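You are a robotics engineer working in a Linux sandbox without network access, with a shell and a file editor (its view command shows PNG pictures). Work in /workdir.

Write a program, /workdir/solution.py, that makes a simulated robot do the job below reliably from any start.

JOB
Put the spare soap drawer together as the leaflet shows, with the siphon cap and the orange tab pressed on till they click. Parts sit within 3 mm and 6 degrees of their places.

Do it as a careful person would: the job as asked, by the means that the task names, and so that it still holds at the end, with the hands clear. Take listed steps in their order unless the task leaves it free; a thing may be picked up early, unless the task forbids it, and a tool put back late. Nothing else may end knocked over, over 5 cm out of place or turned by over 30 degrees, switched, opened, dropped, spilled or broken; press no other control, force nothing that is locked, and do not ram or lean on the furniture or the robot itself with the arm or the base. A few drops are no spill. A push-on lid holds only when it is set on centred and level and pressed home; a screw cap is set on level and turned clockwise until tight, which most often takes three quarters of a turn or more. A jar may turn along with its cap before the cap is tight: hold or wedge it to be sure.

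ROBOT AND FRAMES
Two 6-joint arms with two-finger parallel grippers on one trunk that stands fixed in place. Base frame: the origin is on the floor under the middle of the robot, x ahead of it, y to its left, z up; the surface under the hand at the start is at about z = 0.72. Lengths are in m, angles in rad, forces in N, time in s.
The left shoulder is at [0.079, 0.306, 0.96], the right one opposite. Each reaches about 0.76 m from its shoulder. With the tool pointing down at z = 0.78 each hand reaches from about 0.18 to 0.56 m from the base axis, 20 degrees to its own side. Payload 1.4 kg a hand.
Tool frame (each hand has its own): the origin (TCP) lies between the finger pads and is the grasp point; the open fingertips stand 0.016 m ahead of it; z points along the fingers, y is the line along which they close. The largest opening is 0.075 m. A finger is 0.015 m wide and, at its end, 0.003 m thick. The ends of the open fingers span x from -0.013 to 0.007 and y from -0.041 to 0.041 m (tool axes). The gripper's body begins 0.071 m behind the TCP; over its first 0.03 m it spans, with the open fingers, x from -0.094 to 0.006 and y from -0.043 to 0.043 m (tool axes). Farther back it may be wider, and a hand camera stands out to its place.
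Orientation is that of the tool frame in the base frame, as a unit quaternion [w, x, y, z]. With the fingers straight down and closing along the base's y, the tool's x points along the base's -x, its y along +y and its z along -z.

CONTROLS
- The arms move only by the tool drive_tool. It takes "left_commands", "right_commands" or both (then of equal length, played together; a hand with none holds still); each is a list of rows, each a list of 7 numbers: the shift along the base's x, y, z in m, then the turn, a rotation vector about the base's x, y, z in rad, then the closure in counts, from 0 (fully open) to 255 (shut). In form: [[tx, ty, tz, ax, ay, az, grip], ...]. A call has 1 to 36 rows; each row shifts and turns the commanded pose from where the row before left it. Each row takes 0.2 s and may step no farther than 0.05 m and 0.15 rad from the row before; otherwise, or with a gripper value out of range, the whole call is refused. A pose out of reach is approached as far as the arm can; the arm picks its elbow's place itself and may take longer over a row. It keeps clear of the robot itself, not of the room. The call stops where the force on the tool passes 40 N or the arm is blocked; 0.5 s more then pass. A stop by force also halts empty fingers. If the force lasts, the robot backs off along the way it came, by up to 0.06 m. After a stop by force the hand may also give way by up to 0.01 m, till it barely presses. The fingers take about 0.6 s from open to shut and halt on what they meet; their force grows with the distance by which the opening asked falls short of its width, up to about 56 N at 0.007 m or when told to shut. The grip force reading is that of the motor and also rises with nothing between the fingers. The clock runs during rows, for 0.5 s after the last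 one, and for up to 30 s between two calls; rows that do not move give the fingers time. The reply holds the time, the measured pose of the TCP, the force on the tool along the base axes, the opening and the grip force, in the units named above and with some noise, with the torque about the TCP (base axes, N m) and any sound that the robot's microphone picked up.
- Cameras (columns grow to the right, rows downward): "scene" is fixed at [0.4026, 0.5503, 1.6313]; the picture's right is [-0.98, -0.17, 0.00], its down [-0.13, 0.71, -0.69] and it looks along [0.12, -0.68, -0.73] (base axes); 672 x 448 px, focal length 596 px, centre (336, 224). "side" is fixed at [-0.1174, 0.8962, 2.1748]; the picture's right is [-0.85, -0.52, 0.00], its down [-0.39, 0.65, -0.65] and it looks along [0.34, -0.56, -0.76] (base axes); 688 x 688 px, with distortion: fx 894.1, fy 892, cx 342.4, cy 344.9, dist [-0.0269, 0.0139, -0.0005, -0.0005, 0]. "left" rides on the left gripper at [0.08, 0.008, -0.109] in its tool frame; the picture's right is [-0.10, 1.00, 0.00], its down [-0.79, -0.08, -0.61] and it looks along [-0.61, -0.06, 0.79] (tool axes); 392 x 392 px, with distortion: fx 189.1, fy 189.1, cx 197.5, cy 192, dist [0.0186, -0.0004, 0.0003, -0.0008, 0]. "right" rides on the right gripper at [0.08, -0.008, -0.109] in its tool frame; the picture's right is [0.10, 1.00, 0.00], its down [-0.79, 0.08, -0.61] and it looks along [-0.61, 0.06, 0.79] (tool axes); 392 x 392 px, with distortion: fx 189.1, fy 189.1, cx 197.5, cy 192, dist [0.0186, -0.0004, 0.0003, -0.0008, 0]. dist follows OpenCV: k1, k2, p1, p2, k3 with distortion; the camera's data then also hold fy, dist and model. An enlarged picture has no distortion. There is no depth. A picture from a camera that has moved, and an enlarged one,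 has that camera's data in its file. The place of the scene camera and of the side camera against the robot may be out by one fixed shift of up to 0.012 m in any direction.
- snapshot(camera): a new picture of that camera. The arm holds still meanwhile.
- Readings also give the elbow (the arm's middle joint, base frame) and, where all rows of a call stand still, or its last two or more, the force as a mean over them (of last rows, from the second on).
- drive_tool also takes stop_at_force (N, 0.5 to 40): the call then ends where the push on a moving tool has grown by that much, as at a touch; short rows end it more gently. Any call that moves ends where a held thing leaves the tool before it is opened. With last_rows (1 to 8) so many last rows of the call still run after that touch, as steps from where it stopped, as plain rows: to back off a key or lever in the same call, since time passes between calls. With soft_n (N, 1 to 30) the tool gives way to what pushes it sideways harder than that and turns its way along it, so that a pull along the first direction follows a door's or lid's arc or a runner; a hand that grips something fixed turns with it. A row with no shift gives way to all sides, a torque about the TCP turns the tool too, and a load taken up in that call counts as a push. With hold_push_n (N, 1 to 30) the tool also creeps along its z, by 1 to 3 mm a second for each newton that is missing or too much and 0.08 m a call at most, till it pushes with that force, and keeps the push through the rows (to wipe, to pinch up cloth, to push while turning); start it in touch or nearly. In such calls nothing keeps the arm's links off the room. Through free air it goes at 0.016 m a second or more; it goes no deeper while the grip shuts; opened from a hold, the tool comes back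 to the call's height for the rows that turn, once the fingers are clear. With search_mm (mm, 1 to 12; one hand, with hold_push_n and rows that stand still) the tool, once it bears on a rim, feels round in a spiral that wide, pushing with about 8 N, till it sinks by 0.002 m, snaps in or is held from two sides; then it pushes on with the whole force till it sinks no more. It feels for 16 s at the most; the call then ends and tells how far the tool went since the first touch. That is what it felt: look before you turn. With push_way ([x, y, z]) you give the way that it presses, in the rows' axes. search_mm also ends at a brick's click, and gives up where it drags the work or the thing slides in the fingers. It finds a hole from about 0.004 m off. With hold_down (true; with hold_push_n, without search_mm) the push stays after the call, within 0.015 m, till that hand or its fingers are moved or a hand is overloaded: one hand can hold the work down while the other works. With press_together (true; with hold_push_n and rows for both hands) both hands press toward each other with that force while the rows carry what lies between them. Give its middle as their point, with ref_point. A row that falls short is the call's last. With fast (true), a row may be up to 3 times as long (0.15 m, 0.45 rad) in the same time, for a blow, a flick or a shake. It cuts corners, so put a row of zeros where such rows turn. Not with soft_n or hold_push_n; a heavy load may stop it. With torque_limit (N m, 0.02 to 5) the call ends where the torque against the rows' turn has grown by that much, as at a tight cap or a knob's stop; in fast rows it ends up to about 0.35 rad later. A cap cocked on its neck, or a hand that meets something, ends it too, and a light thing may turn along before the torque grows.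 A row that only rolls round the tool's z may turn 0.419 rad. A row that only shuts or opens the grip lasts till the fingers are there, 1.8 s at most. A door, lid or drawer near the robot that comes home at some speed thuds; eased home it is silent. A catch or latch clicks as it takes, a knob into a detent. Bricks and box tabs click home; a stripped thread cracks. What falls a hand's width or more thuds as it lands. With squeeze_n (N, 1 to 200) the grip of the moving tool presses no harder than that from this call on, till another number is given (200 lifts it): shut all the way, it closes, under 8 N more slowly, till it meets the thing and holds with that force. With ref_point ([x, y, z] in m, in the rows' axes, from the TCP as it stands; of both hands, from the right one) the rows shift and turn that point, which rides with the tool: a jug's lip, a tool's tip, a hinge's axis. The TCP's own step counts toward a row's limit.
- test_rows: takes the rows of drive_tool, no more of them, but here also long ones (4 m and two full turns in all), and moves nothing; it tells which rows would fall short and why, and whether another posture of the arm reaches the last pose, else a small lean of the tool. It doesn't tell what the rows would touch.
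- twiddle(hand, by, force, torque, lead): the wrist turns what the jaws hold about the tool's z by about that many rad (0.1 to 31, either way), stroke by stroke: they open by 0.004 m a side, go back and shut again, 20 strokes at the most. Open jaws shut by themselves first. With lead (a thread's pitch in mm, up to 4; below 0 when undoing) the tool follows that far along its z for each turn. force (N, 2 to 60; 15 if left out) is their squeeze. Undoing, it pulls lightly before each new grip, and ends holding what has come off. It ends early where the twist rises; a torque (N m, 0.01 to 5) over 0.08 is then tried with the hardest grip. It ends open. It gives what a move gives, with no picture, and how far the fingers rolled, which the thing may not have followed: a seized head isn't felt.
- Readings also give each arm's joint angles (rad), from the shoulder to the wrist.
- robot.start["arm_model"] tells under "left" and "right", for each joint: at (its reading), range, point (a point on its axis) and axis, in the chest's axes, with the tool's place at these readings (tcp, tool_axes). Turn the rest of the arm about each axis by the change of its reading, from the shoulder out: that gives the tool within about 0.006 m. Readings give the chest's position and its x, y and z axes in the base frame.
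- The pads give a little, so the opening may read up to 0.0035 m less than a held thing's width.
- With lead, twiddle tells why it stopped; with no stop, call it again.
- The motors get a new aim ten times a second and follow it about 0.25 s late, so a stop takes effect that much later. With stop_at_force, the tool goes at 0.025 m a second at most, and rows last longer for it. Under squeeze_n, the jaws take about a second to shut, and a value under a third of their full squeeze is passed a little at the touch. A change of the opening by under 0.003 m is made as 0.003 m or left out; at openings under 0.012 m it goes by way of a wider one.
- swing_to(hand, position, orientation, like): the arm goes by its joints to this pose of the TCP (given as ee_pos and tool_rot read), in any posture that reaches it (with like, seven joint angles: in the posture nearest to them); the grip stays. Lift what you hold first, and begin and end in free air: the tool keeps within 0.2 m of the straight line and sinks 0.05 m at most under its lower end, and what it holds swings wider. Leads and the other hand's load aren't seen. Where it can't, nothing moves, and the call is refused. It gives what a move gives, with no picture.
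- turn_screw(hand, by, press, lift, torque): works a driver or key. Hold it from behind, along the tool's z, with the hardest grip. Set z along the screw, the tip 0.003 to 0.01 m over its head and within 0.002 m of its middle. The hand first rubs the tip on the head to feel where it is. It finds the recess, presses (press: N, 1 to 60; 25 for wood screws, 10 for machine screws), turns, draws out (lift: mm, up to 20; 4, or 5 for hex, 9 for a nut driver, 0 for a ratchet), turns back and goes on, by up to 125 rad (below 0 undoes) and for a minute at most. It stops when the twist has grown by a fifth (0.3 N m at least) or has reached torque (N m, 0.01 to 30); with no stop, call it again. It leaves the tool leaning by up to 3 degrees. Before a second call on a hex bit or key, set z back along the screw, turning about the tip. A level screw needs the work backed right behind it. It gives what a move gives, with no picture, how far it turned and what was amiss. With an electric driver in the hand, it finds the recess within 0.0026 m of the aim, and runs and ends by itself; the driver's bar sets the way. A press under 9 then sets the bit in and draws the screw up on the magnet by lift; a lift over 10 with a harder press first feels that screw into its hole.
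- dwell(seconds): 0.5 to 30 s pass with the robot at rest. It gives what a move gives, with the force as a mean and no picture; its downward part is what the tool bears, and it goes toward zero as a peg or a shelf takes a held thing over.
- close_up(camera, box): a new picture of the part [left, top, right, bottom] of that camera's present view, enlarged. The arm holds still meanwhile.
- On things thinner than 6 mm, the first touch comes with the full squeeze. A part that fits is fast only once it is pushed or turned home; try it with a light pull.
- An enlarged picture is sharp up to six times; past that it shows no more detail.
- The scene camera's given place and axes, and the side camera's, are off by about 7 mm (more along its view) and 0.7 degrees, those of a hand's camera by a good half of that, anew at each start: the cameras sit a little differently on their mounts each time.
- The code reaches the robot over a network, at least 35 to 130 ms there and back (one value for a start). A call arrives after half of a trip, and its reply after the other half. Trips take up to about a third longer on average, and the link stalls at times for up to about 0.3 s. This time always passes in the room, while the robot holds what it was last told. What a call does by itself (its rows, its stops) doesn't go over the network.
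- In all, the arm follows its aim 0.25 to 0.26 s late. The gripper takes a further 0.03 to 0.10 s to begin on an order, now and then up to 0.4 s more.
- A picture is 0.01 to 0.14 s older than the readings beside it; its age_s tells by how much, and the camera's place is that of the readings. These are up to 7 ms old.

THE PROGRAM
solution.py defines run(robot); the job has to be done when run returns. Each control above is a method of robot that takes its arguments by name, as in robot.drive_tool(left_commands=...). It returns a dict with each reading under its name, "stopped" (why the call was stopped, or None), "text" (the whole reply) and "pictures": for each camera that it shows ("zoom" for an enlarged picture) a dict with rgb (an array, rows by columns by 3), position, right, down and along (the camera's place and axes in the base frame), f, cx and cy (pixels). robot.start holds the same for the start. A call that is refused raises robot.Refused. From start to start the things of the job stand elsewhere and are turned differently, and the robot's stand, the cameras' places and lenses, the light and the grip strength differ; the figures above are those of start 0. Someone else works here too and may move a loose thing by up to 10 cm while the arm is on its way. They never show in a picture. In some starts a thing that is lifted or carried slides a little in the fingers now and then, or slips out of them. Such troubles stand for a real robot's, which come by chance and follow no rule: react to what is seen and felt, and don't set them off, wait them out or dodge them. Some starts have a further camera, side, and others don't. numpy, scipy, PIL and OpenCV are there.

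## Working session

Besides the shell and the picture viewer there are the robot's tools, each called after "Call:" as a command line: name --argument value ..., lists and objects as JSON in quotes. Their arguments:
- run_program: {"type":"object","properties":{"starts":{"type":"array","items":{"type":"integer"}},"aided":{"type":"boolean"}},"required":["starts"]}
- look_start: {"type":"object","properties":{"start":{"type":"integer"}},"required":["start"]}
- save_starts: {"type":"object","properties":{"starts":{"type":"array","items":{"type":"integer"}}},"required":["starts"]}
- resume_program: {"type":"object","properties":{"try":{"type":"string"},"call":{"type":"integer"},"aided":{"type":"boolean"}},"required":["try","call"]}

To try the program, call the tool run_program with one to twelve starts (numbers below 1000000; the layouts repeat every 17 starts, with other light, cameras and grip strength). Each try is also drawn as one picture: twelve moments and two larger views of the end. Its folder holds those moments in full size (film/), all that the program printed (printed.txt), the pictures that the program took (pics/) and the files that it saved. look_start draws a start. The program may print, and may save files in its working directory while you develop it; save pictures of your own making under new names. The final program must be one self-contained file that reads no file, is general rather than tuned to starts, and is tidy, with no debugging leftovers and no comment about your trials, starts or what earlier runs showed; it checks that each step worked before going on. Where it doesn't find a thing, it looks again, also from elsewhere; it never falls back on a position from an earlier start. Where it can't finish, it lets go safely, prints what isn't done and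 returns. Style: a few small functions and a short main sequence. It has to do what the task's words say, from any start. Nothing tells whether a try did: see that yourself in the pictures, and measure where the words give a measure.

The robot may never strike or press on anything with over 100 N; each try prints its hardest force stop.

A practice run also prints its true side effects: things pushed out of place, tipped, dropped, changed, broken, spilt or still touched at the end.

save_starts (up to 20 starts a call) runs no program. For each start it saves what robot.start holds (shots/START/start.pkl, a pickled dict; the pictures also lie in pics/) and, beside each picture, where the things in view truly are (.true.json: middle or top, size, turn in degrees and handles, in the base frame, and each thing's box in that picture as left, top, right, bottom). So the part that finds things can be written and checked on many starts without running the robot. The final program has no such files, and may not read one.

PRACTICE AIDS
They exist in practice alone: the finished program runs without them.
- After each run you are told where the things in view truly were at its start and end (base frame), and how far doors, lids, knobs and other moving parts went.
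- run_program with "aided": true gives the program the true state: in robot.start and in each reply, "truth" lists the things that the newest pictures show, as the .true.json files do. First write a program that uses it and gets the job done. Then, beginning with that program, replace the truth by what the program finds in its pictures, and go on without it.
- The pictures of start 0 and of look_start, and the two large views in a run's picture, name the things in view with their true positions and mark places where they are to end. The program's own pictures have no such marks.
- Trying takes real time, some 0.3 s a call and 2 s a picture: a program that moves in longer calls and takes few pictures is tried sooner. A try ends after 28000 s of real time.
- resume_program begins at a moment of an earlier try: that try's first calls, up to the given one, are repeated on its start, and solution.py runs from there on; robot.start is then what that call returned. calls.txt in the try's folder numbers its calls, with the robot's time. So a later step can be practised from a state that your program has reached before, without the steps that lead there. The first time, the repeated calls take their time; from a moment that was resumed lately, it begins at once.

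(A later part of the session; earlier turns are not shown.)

View /workdir/m1.png

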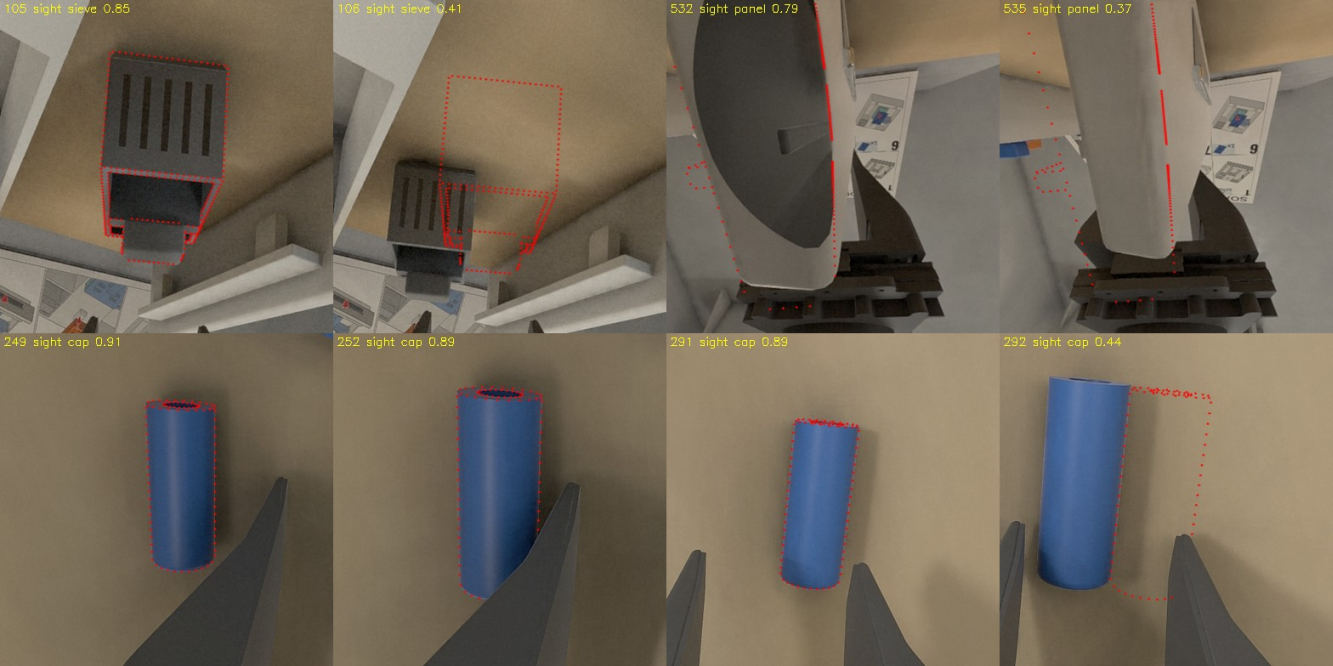

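```bash
cd /workdir && wc -l src/*.py && cat src/9_work.py
```

```text
   70 src/1_geometry.py
  158 src/2_shapes.py
  237 src/3_vision.py
   84 src/4_parts.py
  295 src/5_arm.py
  235 src/6_world.py
  189 src/7_find.py
  198 src/8_plan.py
  333 src/9_work.py
 1799 total
# ---------------------------------------------------------------- measuring

GRIP_FORCE = 30
SLIDING, SEATED = (3, 0.5, 3, 0.02, 0.15, 0.02), (2, 2, 5, 0.05, 0.05, 0.05)
STANDING = (4, 4, 4, 0.008, 0.008, 0.05)
STEADY, KINEMATICS = (1, 1, 1, 0.01, 0.01, 0.01), (0.7, 0.7, 0.7, 0.002, 0.002, 0.002)


def anchored(cell, view, spread):
    """The view with its camera where the drawer body in its picture says it is."""
    pose = cell.poses[BODY]
    seen = fit(BODY.shape, pose, [view], 1.5, spread)
    if seen.score < 0.75:
        guesses = along_sight(view, BODY.shape, pose, (-6, 0, 6), (-2, 0, 2))
        seen = max(seen, search(BODY.shape, guesses, [view], 12, spread, way="round", tries=3), key=evidence)
    return View(view.picture, pose @ inv(seen.pose) @ view.pose, view.screens) if evidence(seen) > 30 else view


def fixed_views(cell, shape, pose):
    """Close-ups of the drawer body and a shape at it from the fixed cameras, tied to the body anew."""
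    focus = np.vstack([surround(shape, pose, 20), surround(BODY.shape, cell.poses[BODY], 0)])
    return [anchored(cell, cell.look(camera, focus), STEADY)
            for camera in cell.cameras if cell.sees(camera, shape, pose) > 0.15]


def measure_load(cell, arm):
    """Finds how the part sits in the fingers, also after it slid or swung in them; gives the view of it."""
    shape = arm.part.shape
    view = cell.look(arm.name, surround(shape, arm.tool() @ arm.held, 20))
    tool, pads, pose = arm.tool(), arm.tool() @ PADS, arm.tool() @ arm.held
    if share_seen(View(view.picture, view.pose, cell.things()), shape, pose) < 0.5:
        return view
    sightings = [Sighting(view, shape, pose, [1])]
    seen = adjust(sightings, pads, np.zeros((1, 6)), SLIDING, 1.5)
    if seen.score < 0.8:
        coarse = view.scaled(0.9 / view.zoom_at(pads[:3, 3]))
        trials = [slide(coarse, shape, twisted(pads, [0, 0, 0, 0, swing * DEG, 0]) @ pose, 15, "round")
                  for swing in range(-42, 43, 3)]
        starts = [gap(np.eye(4), inv(pads) @ trial @ inv(pose) @ pads) for _, trial in ranked(trials)[:6]]
        seen = max(seen, *(adjust(sightings, pads, start[None], SLIDING, 2.5) for start in starts), key=evidence)
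    if seen.score < 0.45:
        raise Trouble(f"the {arm.part.name} is not to be seen in the hand")
    arm.held = inv(tool) @ twisted(pads, seen.pose[0]) @ pose
    return view


def locate(cell, arm, shape, held, close_up):
    """Finds from all cameras at once where the hand is over the drawer body, and how the shape sits in it."""
    tool, pads, pose = arm.tool(), arm.tool() @ PADS, arm.tool() @ held
    whole, fixed = cell.look(arm.name), fixed_views(cell, shape, pose)
    body = cell.poses[BODY]
    scenery = [(BODY.shape, body)] + [(part.shape, body @ lie) for part, lie in cell.done.items() if part is CUP]
    sightings = ([Sighting(view, *thing, [-1, 0]) for view in (whole, close_up) for thing in scenery]
                 + [Sighting(close_up, shape, pose, [0, 1])] + [Sighting(view, shape, pose, [1, 1]) for view in fixed])
    motions = [np.eye(4), anchored(cell, whole, AS_SEEN).pose @ inv(whole.pose)]
    if fixed:
        motions.append(search(shape, [pose], fixed, 10, STEADY, "across").pose @ inv(pose))
    starts = [np.array([gap(np.eye(4), inv(pads) @ motion @ pads), np.zeros(6)]) for motion in motions]
    seen = max((adjust(sightings, pads, start, (KINEMATICS, STEADY), 1.2) for start in starts), key=evidence)
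    if seen.score < 0.5:
        raise Trouble(f"the {arm.name} hand is not to be made out over the drawer body")
    arm.learn(twisted(pads, seen.pose[0]) @ tool)
    return inv(tool) @ twisted(pads, seen.pose[1]) @ pose


def misfit(cell, part):
    """The twist from the part's place to where it is, about its middle."""
    middle = shift(*part.shape.middle)
    twists = gap(cell.goal(part) @ part.symmetries @ middle, cell.poses[part] @ middle)
    return twists[norm(twists[:, 3:], axis=1).argmin()]


# ---------------------------------------------------------------- handling

def sight(cell, arm, part, pose, radius):
    """The part's pose as the hand sees it, if it sees enough of it."""
    if cell.sees(arm.name, part.shape, pose) < 0.3:
        return pose
    view = cell.look(arm.name, surround(part.shape, pose, radius + 5))
    seen = search(part.shape, [spun(part.shape, pose, a * DEG) for a in (-4, 0, 4)], [view], radius,
                  STANDING, "across")
    miss = gap(pose, seen.pose)
    if seen.score < 0.5 or norm(miss[:3]) > radius + 6 or norm(miss[3:]) > 15 * DEG:
        del cell.poses[part]
        raise Trouble(f"the {part.name} is not where it was")
    return seen.pose


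def approach(cell, arm, tool):
    """Brings the hand to above a pose and makes sure that everything is still where it was."""
    cell.travel(arm, tool)
    if audit(cell):
        raise Trouble("something was moved meanwhile")


def take(cell, step):
    """Takes hold of a part as planned."""
    arm, part = step.arm, step.part
    approach(cell, arm, swivelled(cell.poses[part] @ step.grasp, step.skew))
    arm.grip(step.width + JAW_ROOM)
    cell.failed_grasps.append(swivelled(cell.poses[part] @ step.grasp, step.skew))
    pose = sight(cell, arm, part, cell.poses[part], 12)
    arm.glide(shift(z=30) @ swivelled(pose @ step.grasp, step.skew))
    pose = sight(cell, arm, part, pose, 10)
    for attempt in range(5):
        tool = swivelled(pose @ step.grasp, step.skew)
        arm.glide(shift(z=7) @ tool, 5)
        arm.glide(tool, 2, free=False)
        arm.sink_to(tool[2, 3], 1.5)
        pose = sight(cell, arm, part, pose, 4)
        miss = gap(PADS, inv(arm.tool()) @ pose @ step.grasp @ PADS)
        if (abs(miss[:3]) < np.array([2, 3, 1.5]) * (1 + attempt / 3)).all():
            break
    del cell.poses[part]
    arm.grip(0, GRIP_FORCE)
    if abs(arm.opening + 1 - step.width) > 3:
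        arm.grip(step.width + JAW_ROOM)
        raise Trouble(f"the fingers did not close on the {part.name} as planned")
    cell.failed_grasps.pop()
    arm.part, arm.width = part, step.width
    arm.held = nudged(PADS, miss * [1, 0, 1, 0, 1, 0]) @ inv(step.grasp @ PADS)


def let_go(cell, arm):
    """Opens the fingers as far as there is room and draws them straight up."""
    terrain, tool, part = cell.terrain(), arm.tool(), arm.part
    openings = [round(min(75, arm.width + room)) for room in (18, 14, 10, RELEASE_ROOM)]
    rooms = [terrain.clearance(tool[None], hand_hull(opening, arm.side), 2)[0] for opening in openings]
    cell.poses[part], arm.part = tool @ arm.held, None
    arm.grip(openings[np.argmax(np.minimum(rooms, 0))])
    arm.glide(shift(z=35) @ arm.tool(), 4)


def set_down(cell, arm, wish):
    """Stands the held part on the board, at the wished pose or as much like it as the grip allows."""
    part, grasp = arm.part, inv(arm.held)
    spots = np.concatenate([wish[None], free_spots(cell, part, part.rests, 400)])
    costs = reach_costs(arm, cell.terrain(), spots @ grasp, arm.width + RELEASE_ROOM, 25, slack=3)
    costs += 4 * spot_costs(cell, part, spots) + 30 * (1 - spots[:, 2, :3] @ wish[2, :3])
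    if costs.min() == np.inf:
        raise Trouble(f"there is no room to set the {part.name} down")
    spot = spots[0 if costs[0] < np.inf else costs.argmin()]
    approach(cell, arm, spot @ grasp)
    with suppress(Trouble):
        measure_load(cell, arm)
    tool = spot @ inv(arm.held)
    arm.glide(shift(z=10) @ tool, 5)
    arm.glide(tool, 2, free=False)
    arm.sink_to(tool[2, 3] - 4, 1.0)
    let_go(cell, arm)
    cell.poses[part] = spot
    cell.poses[part] = sight(cell, arm, part, spot, 10)


def outset(cell, arm):
    """From where the held part enters to where it is lined up: higher and nearer if it hangs beside the body."""
    return shift(*unit((arm.base - cell.goal(arm.part))[:2, 3]) * arm.part.apron / 8, arm.part.apron)


def enter(cell, arm, entry):
    """Lines the held part up over its place and starts it in, until pictures show that it has entered."""
    part = arm.part
    for attempt in range(20):
        close_up = measure_load(cell, arm)
        arm.held = locate(cell, arm, part.shape, arm.held, close_up)
        tool, height = entry @ inv(arm.held), gap(entry, arm.tool() @ arm.held)[2]
        if height < -min(5.5, 0.55 * part.rise):
            return
        target, above = arm.solve(outset(cell, arm) @ tool), height - part.apron
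        slopes, tolerance = arm.slopes(target, arm.held) * part.levers[:, None], 0.7 + 0.05 * attempt
        if not -1 < above < 9 or arm.drop_miss(target, slopes) > 1.4 * tolerance:
            if not -1 < above < 15:
                arm.glide(shift(z=12) @ arm.tool(target), 4, free=above > 0)
            arm.line_up(target, slopes, 4.5, tolerance)
            continue
        if part.apron:
            arm.glide(shift(z=4) @ tool, 3, free=False, chosen=PLANAR)
        bottom = tool[2, 3] - min(9, part.rise + 1)
        arm.sink_to(bottom, 2)
        if arm.tool()[2, 3] > bottom + 3:
            arm.bear(3, arm.held, wiggle=1)
    raise Trouble(f"the {part.name} does not go in")


def seat(cell, arm, goal, fall):
    """Carries the held part to its place, lowers it as far as the fingers have room, and lets go."""
    part = arm.part
    entry = goal @ shift(z=part.rise)
    cell.travel(arm, outset(cell, arm) @ entry @ inv(arm.held))
    enter(cell, arm, entry)
    tool = goal @ shift(z=fall) @ inv(arm.held)
    for _ in range(3):
        if arm.tool()[2, 3] > tool[2, 3] + 2 + 2 * part.clicks:
            arm.glide(tool, 3, free=False)
        if arm.tool()[2, 3] > tool[2, 3] + 4 + 2 * part.clicks:
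            arm.bear(3, arm.held, wiggle=1)
    let_go(cell, arm)
    check_seat(cell, arm, part)


def check_seat(cell, arm, part):
    """Finds where a part has come to rest, between where it was left and its place."""
    left_at, down = cell.poses[part], misfit(cell, part)[:3]
    starts = [shift(*-share * down) @ left_at for share in np.linspace(0, 1, 2 + int(abs(down[2]) / 3))]
    whole = anchored(cell, cell.look(arm.name), AS_SEEN)
    close_up = cell.look(arm.name, np.vstack([surround(part.shape, start, 15) for start in starts]))
    views = [View(close_up.picture, whole.pose, close_up.screens), *fixed_views(cell, part.shape, starts[-1])]
    seen = max((fit(part.shape, start, views, 2, SEATED) for start in starts), key=evidence)
    if seen.score < 0.5:
        del cell.poses[part]
        raise Trouble(f"the {part.name} is not to be seen at its place")
    cell.poses[part] = seen.pose


def deliver(cell, arm, spot):
    """Takes the held part to its place or, if a spot is given or the grip does not suit, to the board."""
    arm.glide(shift(z=25) @ arm.tool(), 4, free=False)
    measure_load(cell, arm)
    part, grasp = arm.part, Grasps(inv(arm.held)[None], np.array([arm.width]), 0)
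    (cost,), (heading,), (fall,) = seat_costs(arm, cell.terrain(), part, cell.goal(part), grasp, slack=3)
    if spot is None and cost < np.inf:
        seat(cell, arm, cell.goal(part) @ heading, fall)
    else:
        set_down(cell, arm, arm.tool() @ arm.held if spot is None else spot)


def drag(cell, arm, end):
    """Lifts the front of the drawer body over the low stops that it stands between, and slides it to a pose."""
    tipped = twisted(shift(y=95), [0, 0, 0, -4 * DEG, 0, 0]) @ inv(arm.held)
    try:
        tool = arm.tool() @ arm.held @ tipped
        arm.glide(tool, 2, free=False)
        arm.sink_to(tool[2, 3], 1.5)
        arm.glide(shift(y=3, z=4) @ end @ tipped, 3, free=False)
        arm.glide(shift(y=3) @ end @ inv(arm.held), 2, free=False)
    finally:
        let_go(cell, arm)
    find(cell, BODY)


def carry_out(cell, step):
    take(cell, step)
    (drag if step.part is BODY else deliver)(cell, step.arm, step.spot)


def press(cell, part):
    """Bears on the part's top with shut fingers, harder and harder until it clicks or is down."""
    arm, tool, tip = plan_press(cell, part)
    cell.travel(arm, tool)
    arm.grip(0, GRIP_FORCE)
    arm.glide(shift(z=14) @ tool, 5)
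    shape = fingers(round(arm.opening))
    tool = tool @ inv(locate(cell, arm, shape, np.eye(4), cell.look(arm.name, surround(shape, tool, 20))))
    target = arm.solve(tool)
    arm.line_up(target, arm.slopes(target, tip) * np.c_[[1, 1, 1, 3, 3, 3]], 4, 1.0)
    arm.sink_to(tool[2, 3] - 4, 1.0)
    heard = arm.clicks
    for force in (6, 12, 18, 23, 27, 30) if part.clicks else (4,):
        if arm.clicks == heard:
            arm.bear(force, tip, wiggle=not part.clicks)
    arm.glide(shift(z=35) @ tool, 4)
    check_seat(cell, arm, part)


# ---------------------------------------------------------------- the job

def is_home(cell, part):
    miss = misfit(cell, part)
    return norm(miss[:3]) < 2.3 and norm(miss[3:5]) < 4.5 * DEG


def has_entered(cell, part):
    miss = misfit(cell, part)
    return norm(miss[:2]) < 4 and miss[2] < part.rise - 1.5 and norm(miss[3:]) < 14 * DEG


def empty_hands(cell):
    for arm in cell.arms:
        if arm.part:
            set_down(cell, arm, arm.tool() @ arm.held)


def advance(cell, part):
    """Takes the next step with a part, whatever state it is in."""
    empty_hands(cell)
    audit(cell)
    if has_entered(cell, part):
        return press(cell, part)
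    if part.turns != 2 and part not in cell.known_heading:
        check_heading(cell, part)
    carry_out(cell, plan_pull(cell, part) or plan_clearing(cell, part) or plan_step(cell, part))


def install(cell, part):
    """Works on a part until it is seen at its place and, if it is one that clicks, has been heard to."""
    heard, troubles, times_home = cell.clicks(), [], 0
    for _ in range(20):
        try:
            advance(cell, part)
        except Trouble as trouble:
            troubles.append(str(trouble))
            if troubles.count(str(trouble)) > (1 if "found" in str(trouble) else 3):
                raise
            print(f"Trying again: {trouble}.")
            cell.known_heading.discard(part)
            continue
        times_home = (times_home + 1) * is_home(cell, part)
        silent = part.clicks and cell.clicks() == heard
        if times_home > 3 * silent:
            if silent:
                print(f"The {part.name} is pressed down, but no click was heard.")
            cell.done[part] = inv(cell.poses[BODY]) @ cell.poses.pop(part)
            return
    raise Trouble(f"the {part.name} could not be put in its place")


def run(robot):
    cell = Cell(robot)
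    try:
        for arm in cell.arms:
            arm.go(PARKED)
        find_body(cell)
        for arm in cell.arms:
            calibrate(cell, arm)
        for part in PARTS:
            install(cell, part)
    except Trouble as trouble:
        print(f"Stopped: {trouble}. Not done:", ", ".join(p.name for p in PARTS if p not in cell.done))
        with suppress(Trouble):
            empty_hands(cell)
    for arm in cell.arms:
        with suppress(Trouble):
            cell.park(arm)
```

```bash
cd /workdir && cat src/8_plan.py
```

```text
# ---------------------------------------------------------------- planning

JAW_ROOM, RELEASE_ROOM = 16.0, 7.0
REGRASP_COST, FAR = 3.0, 700
Step = namedtuple("Step", "part arm grasp width skew spot cost")


@lru_cache(None)
def clear_grasps(part, rescue):
    """The grasps in which the hand keeps off the part itself; those far from its middle cost more."""
    found = []
    for grip in [*part.grips, *part.rescue_grips * rescue]:
        grasps = grasps_on(*grip)
        hulls = np.vstack([hand_hull(round(grasps.widths[0] + room), 0) for room in (5, JAW_ROOM)])
        for points in np.array_split(hulls, 20):
            spots, clear = moved(grasps.poses, points), True
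            for solid in part.shape.solids:
                clear &= ~((spots > solid.corners.min(0) - 2.6) & (spots < solid.corners.max(0) + 2.6)).all(2).any(1)
            grasps = some(grasps, clear)
        middle = moved(inv(grasps.poses @ PADS), part.shape.middle)
        depth = moved(inv(grasps.poses), part.shape.corners)[..., 2].min(1)
        costs = grasps.costs + part.weight * norm(middle, axis=1) / 40
        found.append(some(grasps._replace(costs=costs), (depth > -50) | (part in (BODY, PANEL))))
    return Grasps(*map(np.concatenate, zip(*found)))


def reach_costs(arm, terrain, tools, openings, lift, slack=0.0):
    """How awkward it is to put the tool at these poses and to lift it from there; inf where it cannot."""
    costs = arm.strain(tools, 0.06 - 0.015 * slack) + 0.8 * (1 + tools[..., 2, 2])
    costs[tools[..., 2, 2] > 0.1] = np.inf
    openings = np.broadcast_to(np.minimum(openings, 75), costs.shape)
    for opening in np.unique(openings):
        chosen = np.isfinite(costs) & (openings == opening)
        tightness = terrain.tightness(tools[chosen], hand_hull(round(opening), arm.side), slack)
        costs[chosen] += np.where(arm.room(shift(z=lift) @ tools[chosen]) > 0.02, tightness, np.inf)
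    return costs


def seat_costs(arm, terrain, part, goal, grasps, slack=0.0):
    """The cost of ending each grasp with the part at its place, with the best heading and fall for it."""
    falls = np.linspace(0, part.fall + slack, 1 + int((part.fall + slack) / 3))
    tools = (goal @ part.symmetries)[:, None] @ grasps.poses
    costs, fall = np.full(tools.shape[:2], np.inf), np.zeros(tools.shape[:2])
    able = tools[..., 2, 2] < 0.1
    costs[able] = arm.strain(shift(z=part.rise + part.apron + 10) @ tools[able], 0.06 - 0.015 * slack) / 2
    able = np.isfinite(costs)
    openings = np.broadcast_to(grasps.widths + RELEASE_ROOM, able.shape)[able]
    ends = reach_costs(arm, terrain, shift(z=falls)[:, None] @ tools[able], openings, 0, slack) + falls[:, None] / 15
    costs[able] += ends.min(0)
    fall[able] = falls[ends.argmin(0)]
    best = costs.argmin(0)
    return costs.min(0), part.symmetries[best], fall[best, np.arange(len(best))]


def swivelled(tools, angle):
    """Tool poses turned about the upright through the finger pads."""
    pads = shift(*np.moveaxis((tools @ PADS)[..., :3, 3], -1, 0))
    return pads @ turn(Z, angle) @ inv(pads) @ tools


def varied(grasps, costs):
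    """The cheapest grasp of each kind of approach."""
    order = np.argsort(costs)[:np.isfinite(costs).sum()]
    kinds = np.round(grasps.poses[order, :3, 1:3] * 7).reshape(-1, 6)
    return order[np.unique(kinds, axis=0, return_index=True)[1]]


def spot_costs(cell, part, spots):
    """How badly each pose suits for setting the part down: inf unless it is on the board with room around it."""
    terrain, points = cell.terrain(part), moved(spots, part.shape.points[::9])
    foot = moved(spots, part.shape.corners)[..., 2].min(1)
    free = (terrain.under(points, 1).min(1) == 0) & (terrain.under(points, 16).max(1) == 0) & (abs(foot) < 0.1)
    brink = (abs(points[..., :2] - [0, -60]) - [320, 70]).max((1, 2)).clip(0) / 100
    crowded = (terrain.under(points, 70).max(1) > 20) | (abs(points[..., 0]).min(1) < 100)
    topples = (spots[:, 2, 2] > 0.9) & (part is GATE)
    return np.where(free, brink + 0.5 * crowded + 20 * topples, np.inf)


def free_spots(cell, part, rests, count):
    """Poses in which the part can be set down, many of them at the board's front edge."""
    found = []
    for rest in rests:
        x, y, yaw = cell.rng.uniform([-400, -280, -np.pi], [400, 90, np.pi], (8 * count, 3)).T
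        outline = moved(turn(Z, yaw) @ rest, part.shape.corners)
        spots = shift(x, np.maximum(y, -226 + 30 * (part is CAP) - outline[..., 1].min(1))) @ turn(Z, yaw) @ rest
        found.append(spots[spot_costs(cell, part, spots) < np.inf][:count])
    return np.concatenate(found)


def pick_costs(cell, part, grasps, skew=0.0, without=None):
    """For each arm and grasp, how awkward it is to take the part; more so unseen, or as it has failed before."""
    pose, terrain = cell.poses[part], cell.terrain(part, without)
    tools, middle = swivelled(pose @ grasps.poses, skew), moved(pose, part.shape.middle)
    failures = sum(norm(gap(tool, tools) / np.repeat([8, 0.25], 3), axis=1) < 1 for tool in cell.failed_grasps)
    return np.array([grasps.costs + 2 * failures + 3 * terrain.hides(middle, (tools @ arm.mount)[:, :3, 3])
                     + reach_costs(arm, terrain, tools, grasps.widths + JAW_ROOM, 35) for arm in cell.arms])


def sure_seat_costs(cell, arm, part, grasps):
    """Seat costs that also count how it would go if the part swung a little in the jaws."""
    terrain, goal = cell.terrain(part), cell.goal(part)
    costs = seat_costs(arm, terrain, part, goal, grasps)[0]
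    able = some(grasps, costs < np.inf)
    for swing in DEG * np.array([-10, -5, 5, 10] if part is GATE else [-5, 5]):
        swung = able._replace(poses=able.poses @ twisted(PADS, [0, 0, 0, 0, swing, 0]))
        costs[costs < np.inf] += 1.2 * (seat_costs(arm, terrain, part, goal, swung, 3)[0] > 7)
    return costs


def plan_move(cell, part, pose):
    """The step that takes a part in the easiest way that also suits this pose for it, if there is one."""
    grasps = clear_grasps(part, part.tipped(cell.poses[part]))
    costs = pick_costs(cell, part, grasps) + [arm.strain(pose @ grasps.poses) for arm in cell.arms]
    side, k = np.unravel_index(costs.argmin(), costs.shape)
    if costs.min() < np.inf:
        return Step(part, cell.arms[side], grasps.poses[k], grasps.widths[k], 0, pose, costs.min())


def plan_pull(cell, part):
    """Frees the drawer body's way and draws it nearer if the part's place is too far; and back before the panel."""
    body = cell.poses[BODY]
    if part is PANEL and norm(body[:2, 3]) > 18:
        return plan_move(cell, BODY, np.eye(4))
    if body[1, 3] < -50 or min(norm((cell.goal(part) - arm.base)[:2, 3]) for arm in cell.arms) < FAR:
        return None
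    way = shift(y=np.arange(-20, -73 - body[1, 3], -5)) @ body
    for other, pose in cell.poses.items():
        if other is not BODY:
            way = way[Terrain([(other.shape.solids, pose)]).clearance(way, BODY.shape.points, 7) > 0]
            if len(way) == 0:
                return plan_move(cell, other, shift(z=30) @ pose)
    return plan_move(cell, BODY, way[-1])


def plan_clearing(cell, part):
    """The step that takes a neighbour away if the part is much harder to get at for it."""
    grasps = clear_grasps(part, part.tipped(cell.poses[part]))
    cost = min(pick_costs(cell, part, grasps).min(), 99)
    for other, pose in cell.poses.items():
        if cost > 4 and other not in (part, BODY) and pick_costs(cell, part, grasps, 0, other).min() < cost - 2.5:
            return plan_move(cell, other, shift(z=30) @ pose)


def plan_step(cell, part):
    """The next pick and place. A part that is out of reach squarely is taken askew and swivels in the jaws."""
    grasps = clear_grasps(part, part.tipped(cell.poses[part]))
    seats = np.array([sure_seat_costs(cell, arm, part, grasps) for arm in cell.arms])
    for skew in DEG * np.array([0, 12, -12, 24, -24]):
        picks = pick_costs(cell, part, grasps, skew)
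        costs, spots = picks + seats, np.full(seats.shape, None)
        if costs.min() > picks.min() + seats.min() + REGRASP_COST:
            add_detours(cell, part, grasps, picks, seats, costs, spots)
        side, k = np.unravel_index(costs.argmin(), costs.shape)
        if costs.min() < np.inf:
            return Step(part, cell.arms[side], grasps.poses[k], grasps.widths[k], skew, spots[side, k], costs.min())
    raise Trouble(f"no hand gets the {part.name} to its place")


def add_detours(cell, part, grasps, picks, seats, costs, first_spots):
    """Enters in `costs` and `first_spots` where it pays to set the part down, once or more, and take it anew."""
    tipped, terrain = part.tipped(cell.poses[part]), cell.terrain(part)
    rests = part.rests[1:] if part is GATE else part.rests[:None if tipped else 1]
    spots = free_spots(cell, part, rests, 200 if tipped else 600)
    chosen = []
    for rest in rests:
        tips = moved(rest @ grasps.poses, [(x, 0, FINGER[-1, 0]) for x in FINGER[-1, 1:3]])[..., 2].min(1)
        lying_costs = grasps.costs + np.where(tips > 1.7, 3 / tips.clip(1.2, 8) ** 1.5, np.inf)
        chosen += [varied(grasps, row + lying_costs) for row in [*picks, *seats, *[0] * tipped]]
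    chosen = np.unique(np.concatenate(chosen))
    poses, openings = grasps.poses[chosen], grasps.widths[chosen] + JAW_ROOM
    holds = np.array([np.vstack([reach_costs(arm, terrain, batch[:, None] @ poses, openings, 35, slack=-0.5)
                                 for batch in np.array_split(spots, 30)]) for arm in cell.arms])
    onward, stops = seats[:, chosen], REGRASP_COST + spot_costs(cell, part, spots)
    for _ in range(4):
        from_spot = (holds + grasps.costs[chosen] + onward[:, None]).min((0, 2))
        via = holds + (from_spot + stops)[:, None]
        onward = np.minimum(onward, via.min(1))
    for side, k in zip(*np.nonzero(onward < seats[:, chosen])):
        costs[side, chosen[k]] = picks[side, chosen[k]] + onward[side, k]
        first_spots[side, chosen[k]] = spots[via[side, :, k].argmin()]


def plan_press(cell, part):
    """The arm and the tool pose with which shut fingers best bear on the middle of the part's top."""
    top = moved(cell.poses[part], [0, 0, part.shape.corners[:, 2].max()])
    heading, tilt, roll = cell.rng.uniform([-np.pi, 0, -np.pi], [np.pi, 80 * DEG, np.pi], (40000, 3)).T
    tools = shift(*top) @ turn(Z, heading) @ turn(X, tilt) @ turn(Z, roll) @ TOOL_DOWN @ shift(z=-FINGER[-1, 0])
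    corners = moved(tools, [(x, y, FINGER[-1, 0]) for x in FINGER[-1, 1:3] for y in (-3, 3)])
    sunk = top[2] - corners[..., 2]
    weights = np.exp(2 * (sunk - sunk.max(1, keepdims=True)))[..., None]
    touch = (corners * weights).sum(1) / weights.sum(1)
    tools = shift(top[0] - touch[:, 0], top[1] - touch[:, 1], sunk.max(1)) @ tools
    terrain = cell.terrain(part)
    costs = np.array([reach_costs(arm, terrain, shift(z=-3) @ tools, 0, 25) for arm in cell.arms]) + tilt ** 2
    side, k = np.unravel_index(costs.argmin(), costs.shape)
    if costs.min() == np.inf:
        raise Trouble(f"no hand gets at the top of the {part.name}")
    return cell.arms[side], tools[k], inv(tools[k]) @ shift(*top)
```

```bash
cd /workdir && cat src/5_arm.py
```

```text
# ---------------------------------------------------------------- arms

LOW = np.array([-2.5, -1.5, 0.42, -1.535, -1.535, -2.059])
HIGH = np.array([2.5, 2.0, 3.0, 1.535, 1.535, 2.059])
UPPER_ARM, FOREARM, ELBOW_KINK = 264.0, np.hypot(245, 60), np.arctan2(60, 245)
WRIST_TO_TOOL = shift(-44, 0, -166.3) @ np.diag([-1.0, 1, -1, 1])

LINKS = [Shape([block(76, 84, -50, 305)]), Shape([box(-40, 285, -44, 44, 10, 100)]),
         Shape([box(-38, 98, -38, 38, -112, 20)]),
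         Shape([box(-97, 7, -44, 44, -101, -55), block(70, 70, -166, -101, x=-44), box(0, 70, -11, 11, -126, -112)]),
         Shape([block(24, 24, -24, -2)])]
HAND_SPINE = [(0, 0, 0), (80, 0, -110), (-44, 0, -166), (-44, 0, -240)]


def link_poses(joints):
    """Upper arm, forearm, wrist and tool in the frame of the shoulder's upright axis."""
    q = np.moveaxis(joints, -1, 0)
    upper = turn(Z, q[0]) @ shift(20) @ turn(Y, q[1])
    fore = upper @ shift(z=UPPER_ARM) @ turn(Y, q[2] - np.pi / 2)
    wrist = fore @ shift(245, 0, 60) @ turn(Y, q[3] - np.pi / 2)
    return upper, fore, wrist, wrist @ shift(z=-74) @ turn(X, q[4]) @ turn(Z, q[5]) @ WRIST_TO_TOOL


def forward(joints):
    return link_poses(joints)[3]


def inverse(poses):
    """Joint angles for tool poses in the shoulder frame; out of reach, the arm comes out straight."""
    wrist = poses @ inv(WRIST_TO_TOOL)
    x, y, z = np.moveaxis(wrist[..., :3, 3], -1, 0)
    swing = np.arctan2(y, x)
    cos, sin = np.cos(swing)[..., None], np.sin(swing)[..., None]
    ahead = cos * wrist[..., 0, :] + sin * wrist[..., 1, :]
    left = cos * wrist[..., 1, :] - sin * wrist[..., 0, :]
    pitch = np.arctan2(ahead[..., 2], wrist[..., 2, 2])
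    out, up = np.hypot(x, y) - 20 + 74 * np.sin(pitch), z + 74 * np.cos(pitch)
    bend = np.arccos(((out ** 2 + up ** 2 - UPPER_ARM ** 2 - FOREARM ** 2)
                      / (2 * UPPER_ARM * FOREARM)).clip(-1, 1))
    lean = np.arctan2(out, up) - np.arctan2(FOREARM * np.sin(bend), UPPER_ARM + FOREARM * np.cos(bend))
    elbow = bend + ELBOW_KINK
    return np.stack([swing, lean, elbow, (pitch - lean - elbow) % (2 * np.pi) - np.pi,
                     np.arcsin((-left[..., 2]).clip(-1, 1)), np.arctan2(left[..., 0], left[..., 1])], -1)


def jacobian(joints):
    return gap(forward(joints), forward(joints + 1e-4 * np.eye(6))).T / 1e-4


def camera_mount(side):
    return frame((80, 8 * side, -110), (-0.0967 * side, 0.9953, 0), (-0.7867, -0.0764 * side, -0.6126),
                 (-0.6097, -0.0598 * side, 0.7904))


@lru_cache(64)
def hand_hull(opening, side):
    """Points on the outside of the hand in the tool frame; all but the fingers have a margin."""
    points = []
    for z in (15.2, 12, 8.5, 5, 1, -5, -12, -21, -30, -40, -48, -55, -68):
        x0, x1, inner, outer = (np.interp(z, FINGER[:, 0], column) for column in FINGER.T[1:])
        across = np.linspace(x0, x1, 2 + int((x1 - x0) / (5 if z > 15 else 16)))
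        points += [(x, way * (opening / 2 + y), z) for x in across for y in (inner + 1, outer) for way in (-1, 1)]
    points += [(x, y, z) for x in (-99, -45, 11) for y in np.linspace(-47, 47, 9) for z in (-65, -84)]
    points += [(-44 + 34 * np.cos(a), 34 * np.sin(a), z) for a in np.arange(8) * np.pi / 4 for z in (-120, -190)]
    points += [(x + 5, 0.1 * side * x + y, -107) for x in range(0, 80, 10) for y in (-6, 6)]
    cube = np.array([(x, y, z) for x in (-13, 0, 13) for y in (-13, 13) for z in (-25, -12, 1)])
    return np.vstack([points, moved(camera_mount(side), cube)])


def eased(start, end, pace=0.1):
    """Steps from start to end that begin and finish gently and are at most `pace` long."""
    count = int(1.5 * np.abs(end - start).max() / pace) + 2
    return start + np.multiply.outer((1 - np.cos(np.arange(1, count + 1) * np.pi / count)) / 2, end - start)


SHOULDER = np.eye(6)[1]
PARKED = np.array([0.0, -0.5, 2.15, 1.25, 0.0, 0.0])
STIFFNESS = 1000 * np.array([80, 80, 80, 10, 10, 10])
LEADS = DEG * np.array([[0.45, 0.7, 0.7, 0.45, 0.65, 0.55], [-0.45, -0.8, -0.6, -0.75, -0.65, -0.6]])
STRETCHED_LEADS = DEG * np.outer([0.35, -1.7], SHOULDER)
SAME_WAY_GAIN, OTHER_WAY_GAIN = np.array([[0.45, 0.33, 0.33, 0.33, 0.2, 0.2], [0.1, 0.12, 0.12, 0.12, 0.05, 0.05]])
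PLANAR = np.array([0, 1, 1, 1, 0, 0], bool)
RUN_UP = DEG * np.array([0.8, 2.0, 1.2, -1.5, 1.5, 1.5])
SCATTER = DEG * np.array([0.04, 0, 0, 0, 0.1, 0.1])
SIDEWAYS_SETS = np.array([(a, 0, 0, 0, b, c) for a, b, c in np.ndindex(2, 2, 2)], bool)
WIGGLE, WIGGLE_RATES = DEG * np.array([0.7, 0, 0, 1.4, 1.3, 1.8]), np.array([0.45, 0, 0, 0.7, 0.45, 0.9])
MODEL_SPREAD = np.r_[15, 15, 8, 0.01, 0.01, 0.03, [0.04] * 6, 3, 3, 3]


class Arm:
    """One arm: its calibrated kinematics and a servo that makes up for the joints' friction."""

    def __init__(self, robot, name):
        self.robot, self.name, self.side = robot, name, 1 if name == "left" else -1
        self.shoulder = shift(60, 300 * self.side, 960)
        self.mount = camera_mount(self.side)
        self.leads, self.closure, self.clicks, self.sightings = LEADS, 0, 0, []
        self.part = self.held = self.width = None
        self.read(robot.start)
        self.aim = self.joints
        self.stand_at(np.eye(4))

    def stand_at(self, origin):
        self.base = self.nominal_base = origin @ self.shoulder
        self.offsets, self.flange = np.zeros(6), np.eye(4)

    def tool(self, joints=None):
        return self.base @ forward((self.joints if joints is None else joints) + self.offsets) @ self.flange

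    def camera(self):
        return self.tool() @ self.mount

    def links(self):
        poses = [*(self.base @ np.array(link_poses(self.joints + self.offsets)[:3])), self.tool()]
        return [*zip(LINKS, [*poses, self.camera()]), (fingers(round(self.opening)), self.tool())]

    def hull(self):
        """Points on the outside of the hand and of what it holds, in the tool frame."""
        load = [moved(self.held, self.part.shape.points[::4])] if self.part else []
        return np.vstack([hand_hull(round(self.opening), self.side)] + load)

    def solve(self, poses):
        return inverse(inv(self.base) @ poses @ inv(self.flange)) - self.offsets

    def leeway(self, poses):
        """How far each joint would stay from its limits."""
        joints = self.solve(poses)
        return np.minimum(joints - LOW + self.offsets.clip(None, 0), HIGH - joints - self.offsets.clip(0))

    def room(self, poses):
        return self.leeway(poses).min(-1)

    def strain(self, poses, least=0.06):
        """A cost that grows towards the joints' limits; infinite just before them and near the robot itself."""
        leeway = self.leeway(poses)
        hand = moved(self.shoulder @ inv(self.base) @ poses, HAND_SPINE)[..., :2]
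        apart = (norm(hand[..., None, :] - [(0, 0), (200, -300 * self.side)], axis=-1) > [230, 215]).all((-1, -2))
        able = (leeway.min(-1) > least) & apart & (hand[..., 0].min(-1) > 150)
        return np.where(able, 8 * ((0.45 - leeway).clip(0) ** 2).sum(-1), np.inf)

    def slopes(self, joints, held=np.eye(4)):
        """How a frame that rides with the tool moves with each joint."""
        return gap(self.tool(joints) @ held, self.tool(joints + 1e-4 * np.eye(6)) @ held).T / 1e-4

    def learn(self, tool):
        """Refits the kinematics to all poses in which the tool was seen, exactly for this last one."""
        self.sightings.append((self.joints, tool))
        joints, tools = map(np.array, zip(*self.sightings))
        alike = np.exp(-(norm(joints[:, None] - joints, axis=2) / 0.15) ** 2).sum(1, keepdims=True)

        def misses(model):
            model = model * MODEL_SPREAD
            self.base, self.offsets = nudged(self.nominal_base, model[:6]), model[6:12]
            self.flange = shift(*model[12:])
            errors = gap(self.tool(joints), tools) / np.repeat([1.5, 0.005], 3) / np.sqrt(alike)
            return np.r_[errors.ravel(), model / MODEL_SPREAD]
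        misses(least_squares(misses, np.zeros(15), loss="soft_l1", f_scale=2).x)
        self.flange = self.flange @ inv(self.tool()) @ tool

    def read(self, reply):
        angles = np.delete(reply[self.name + "_joint angles"], 2) - [0, 0, 0, 0, np.pi / 2, 0]
        rounded = angles * [-self.side, 1, 1, 1, self.side, self.side]
        miss = 1000 * np.array(reply[self.name + "_ee_pos"]) - (self.shoulder @ forward(rounded))[:3, 3]
        self.joints = rounded + np.linalg.pinv(jacobian(rounded)[:3], 0.1) @ miss
        self.opening = 1000 * reply[self.name + "_grip_width"]

    def catch_up(self, picture):
        """Reads the joints anew if the hand's picture was not taken where they were last read."""
        camera = self.shoulder @ forward(self.joints) @ camera_mount(self.side)
        if norm(gap(camera, reported_pose(picture))[:3]) > 2.5:
            self.read(self.robot.dwell(seconds=0.5))

    def friction(self, joints):
        """How far the middle of each joint's dead band lies off the joint, and that band's half width."""
        forth, back = self.leads + STRETCHED_LEADS * (norm(link_poses(joints)[2][:2, 3]) / 500) ** 2
        return (forth + back) / 2, (forth - back).clip(0.3 * DEG) / 2

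    def rest_aim(self):
        return self.joints + self.friction(self.joints)[0]

    def drive(self, rows, **options):
        reply = self.robot.drive_tool(**{self.name + "_commands": [[*row, self.closure] for row in rows]}, **options)
        self.read(reply)
        self.clicks += "click" in reply["text"] or "snap" in reply["text"]
        return reply

    def play(self, aims, **options):
        """Leads the motors' aim through these joint angles."""
        poses, rows = forward(np.vstack([self.aim, aims])), []
        for step in gap(poses[:-1], poses[1:]):
            count = int(max(norm(step[:3]) / 49, norm(step[3:]) / 0.149)) + 1
            rows += [(step * np.repeat([0.001, 1], 3) / count).tolist()] * count
        for first in range(0, len(rows), 36):
            reply = self.drive(rows[first:first + 36], **options)
            if self.part and self.opening < self.width / 2 - 1:
                self.aim, self.part = self.joints, None
                raise Trouble("the part slipped out of the fingers")
            if reply["stopped"]:
                self.aim = self.joints
                raise Trouble(f"the {self.name} arm was stopped: {reply['stopped']}")
            if "would meet" in reply["text"]:
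                self.drive([[0.015, 0.015 * self.side, 0.03, 0, 0, 0]])
                self.aim = self.rest_aim()
                raise Trouble(f"the {self.name} arm came too near the robot itself")
        self.aim = self.rest_aim() if "out of reach" in reply["text"] else aims[-1]

    def follow(self, *stretches, free=True):
        """Leads each joint by its dead band and relaxes at the end; learns from moves in free air."""
        path = np.vstack([self.joints, *stretches])
        moving = np.ptp(path, axis=0) > 0.05 * DEG
        ways = np.sign(np.diff(path, axis=0))
        for k in range(1, len(ways)):
            ways[k] = np.where(ways[k] == 0, ways[k - 1], ways[k])
        sag, band = self.friction(path[-1])
        aims = path[1:] + ways * band
        self.play(np.where(moving, sag + [*aims, aims[-1], aims[-1], path[-1]], self.aim))
        short = (path[-1] - self.joints) * moving * free
        if abs(short).max() > 4 * DEG:
            self.aim = self.rest_aim()
        else:
            gains = np.where([ways[-1] > 0, ways[-1] < 0], SAME_WAY_GAIN, OTHER_WAY_GAIN)
            self.leads = (self.leads + gains * short.clip(-1.5 * DEG, 1.5 * DEG)).clip(-3 * DEG, 3 * DEG)

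    def go(self, joints, pace=0.1):
        self.follow(eased(self.joints, joints, pace))

    def glide(self, pose, pace=8.0, free=True, chosen=True):
        """Moves the tool along a straight line, as far as the chosen joints allow."""
        start = self.tool()
        twists = eased(np.zeros(6), gap(start, pose) * np.repeat([1, 200], 3), pace) / np.repeat([1, 200], 3)
        path = self.solve(np.array([nudged(start, twist) for twist in twists]))
        self.follow(np.where(chosen, path.clip(LOW + 0.02, HIGH - 0.02), self.joints), free=free)

    def grip(self, opening, force=200):
        self.closure = int(round(255 * (1 - min(opening, 75) / 75)))
        self.play([self.aim] * 4, squeeze_n=force)

    def raised(self, joints, height):
        """The joints with the shoulder alone leant back till the tool is so much higher."""
        return joints + SHOULDER * height / self.slopes(joints)[2, 1]

    def run_in(self, target, chosen):
        """Brings the chosen joints to the target, always from the same side and at the same pace."""
        end, run = np.where(chosen, target, self.joints), RUN_UP * chosen
        self.follow(eased(self.joints, end - run), eased(end - run, end, 0.012))

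    def steer(self, target, slopes, tolerance):
        """Trims the joints that act sideways till they would put the held frame right."""
        for _ in range(10):
            miss = slopes @ ((target - self.joints) * ~PLANAR)
            steps = np.array([np.linalg.pinv(slopes * chosen) @ miss for chosen in SIDEWAYS_SETS])
            left = norm(miss - steps @ slopes.T, axis=1)
            best = np.argmin(left ** 2 + SIDEWAYS_SETS @ (SCATTER * norm(slopes, axis=0)) ** 2)
            if left[0] < tolerance or best == 0:
                break
            self.run_in(self.joints + steps[best], SIDEWAYS_SETS[best])

    def drop_miss(self, target, slopes):
        """How far off the held frame would land if the shoulder alone brought it down."""
        miss = slopes @ (target - self.joints)
        return norm(miss - slopes[:, 1] * miss[2] / slopes[2, 1])

    def line_up(self, target, slopes, height, tolerance):
        """Comes down to `height` above the target until the shoulder alone would land well on it."""
        for attempt in range(10):
            allowed = tolerance * (1 + attempt / 6)
            if norm(slopes @ ((target - self.joints) * ~PLANAR)) > 0.8 * allowed:
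                self.sink_to(self.tool(target)[2, 3] + height + 15, 8)
                self.steer(target, slopes, 0.6 * allowed)
            self.run_in(self.raised(target, height), PLANAR)
            if self.drop_miss(target, slopes) < allowed:
                break

    def sink_to(self, height, tolerance):
        """Brings the tool to a height by the shoulder alone, leaning a little on whatever is in the way."""
        lead = 0
        for _ in range(3):
            short = height - self.tool()[2, 3]
            if abs(short) > tolerance:
                lead = lead if lead * short > 0 else 0
                self.follow(eased(self.joints, self.raised(self.joints, short + lead), 0.008), free=short > 0)
                lead += 0.6 * np.clip(height - self.tool()[2, 3], -4, 4)

    def bearing(self, force, held):
        """The aim at which the arm presses `held` down with this force where it stands."""
        sag, band = self.friction(self.joints)
        leads = -force * self.slopes(self.joints, held)[2] / STIFFNESS
        return self.joints + sag + leads + band * np.tanh(leads / band)

    def bear(self, force, held, wiggle=0.0):
        """Presses `held` down where it stands, wiggling if asked, and relaxes."""
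        aim = self.bearing(force, held)
        rocking = wiggle * WIGGLE * np.sin(np.outer(np.arange(28 if wiggle else 4), WIGGLE_RATES))
        self.play([*eased(self.aim, aim, 0.05), *(aim + rocking), aim, aim])
        self.play(eased(self.aim, self.rest_aim(), 0.08))
```

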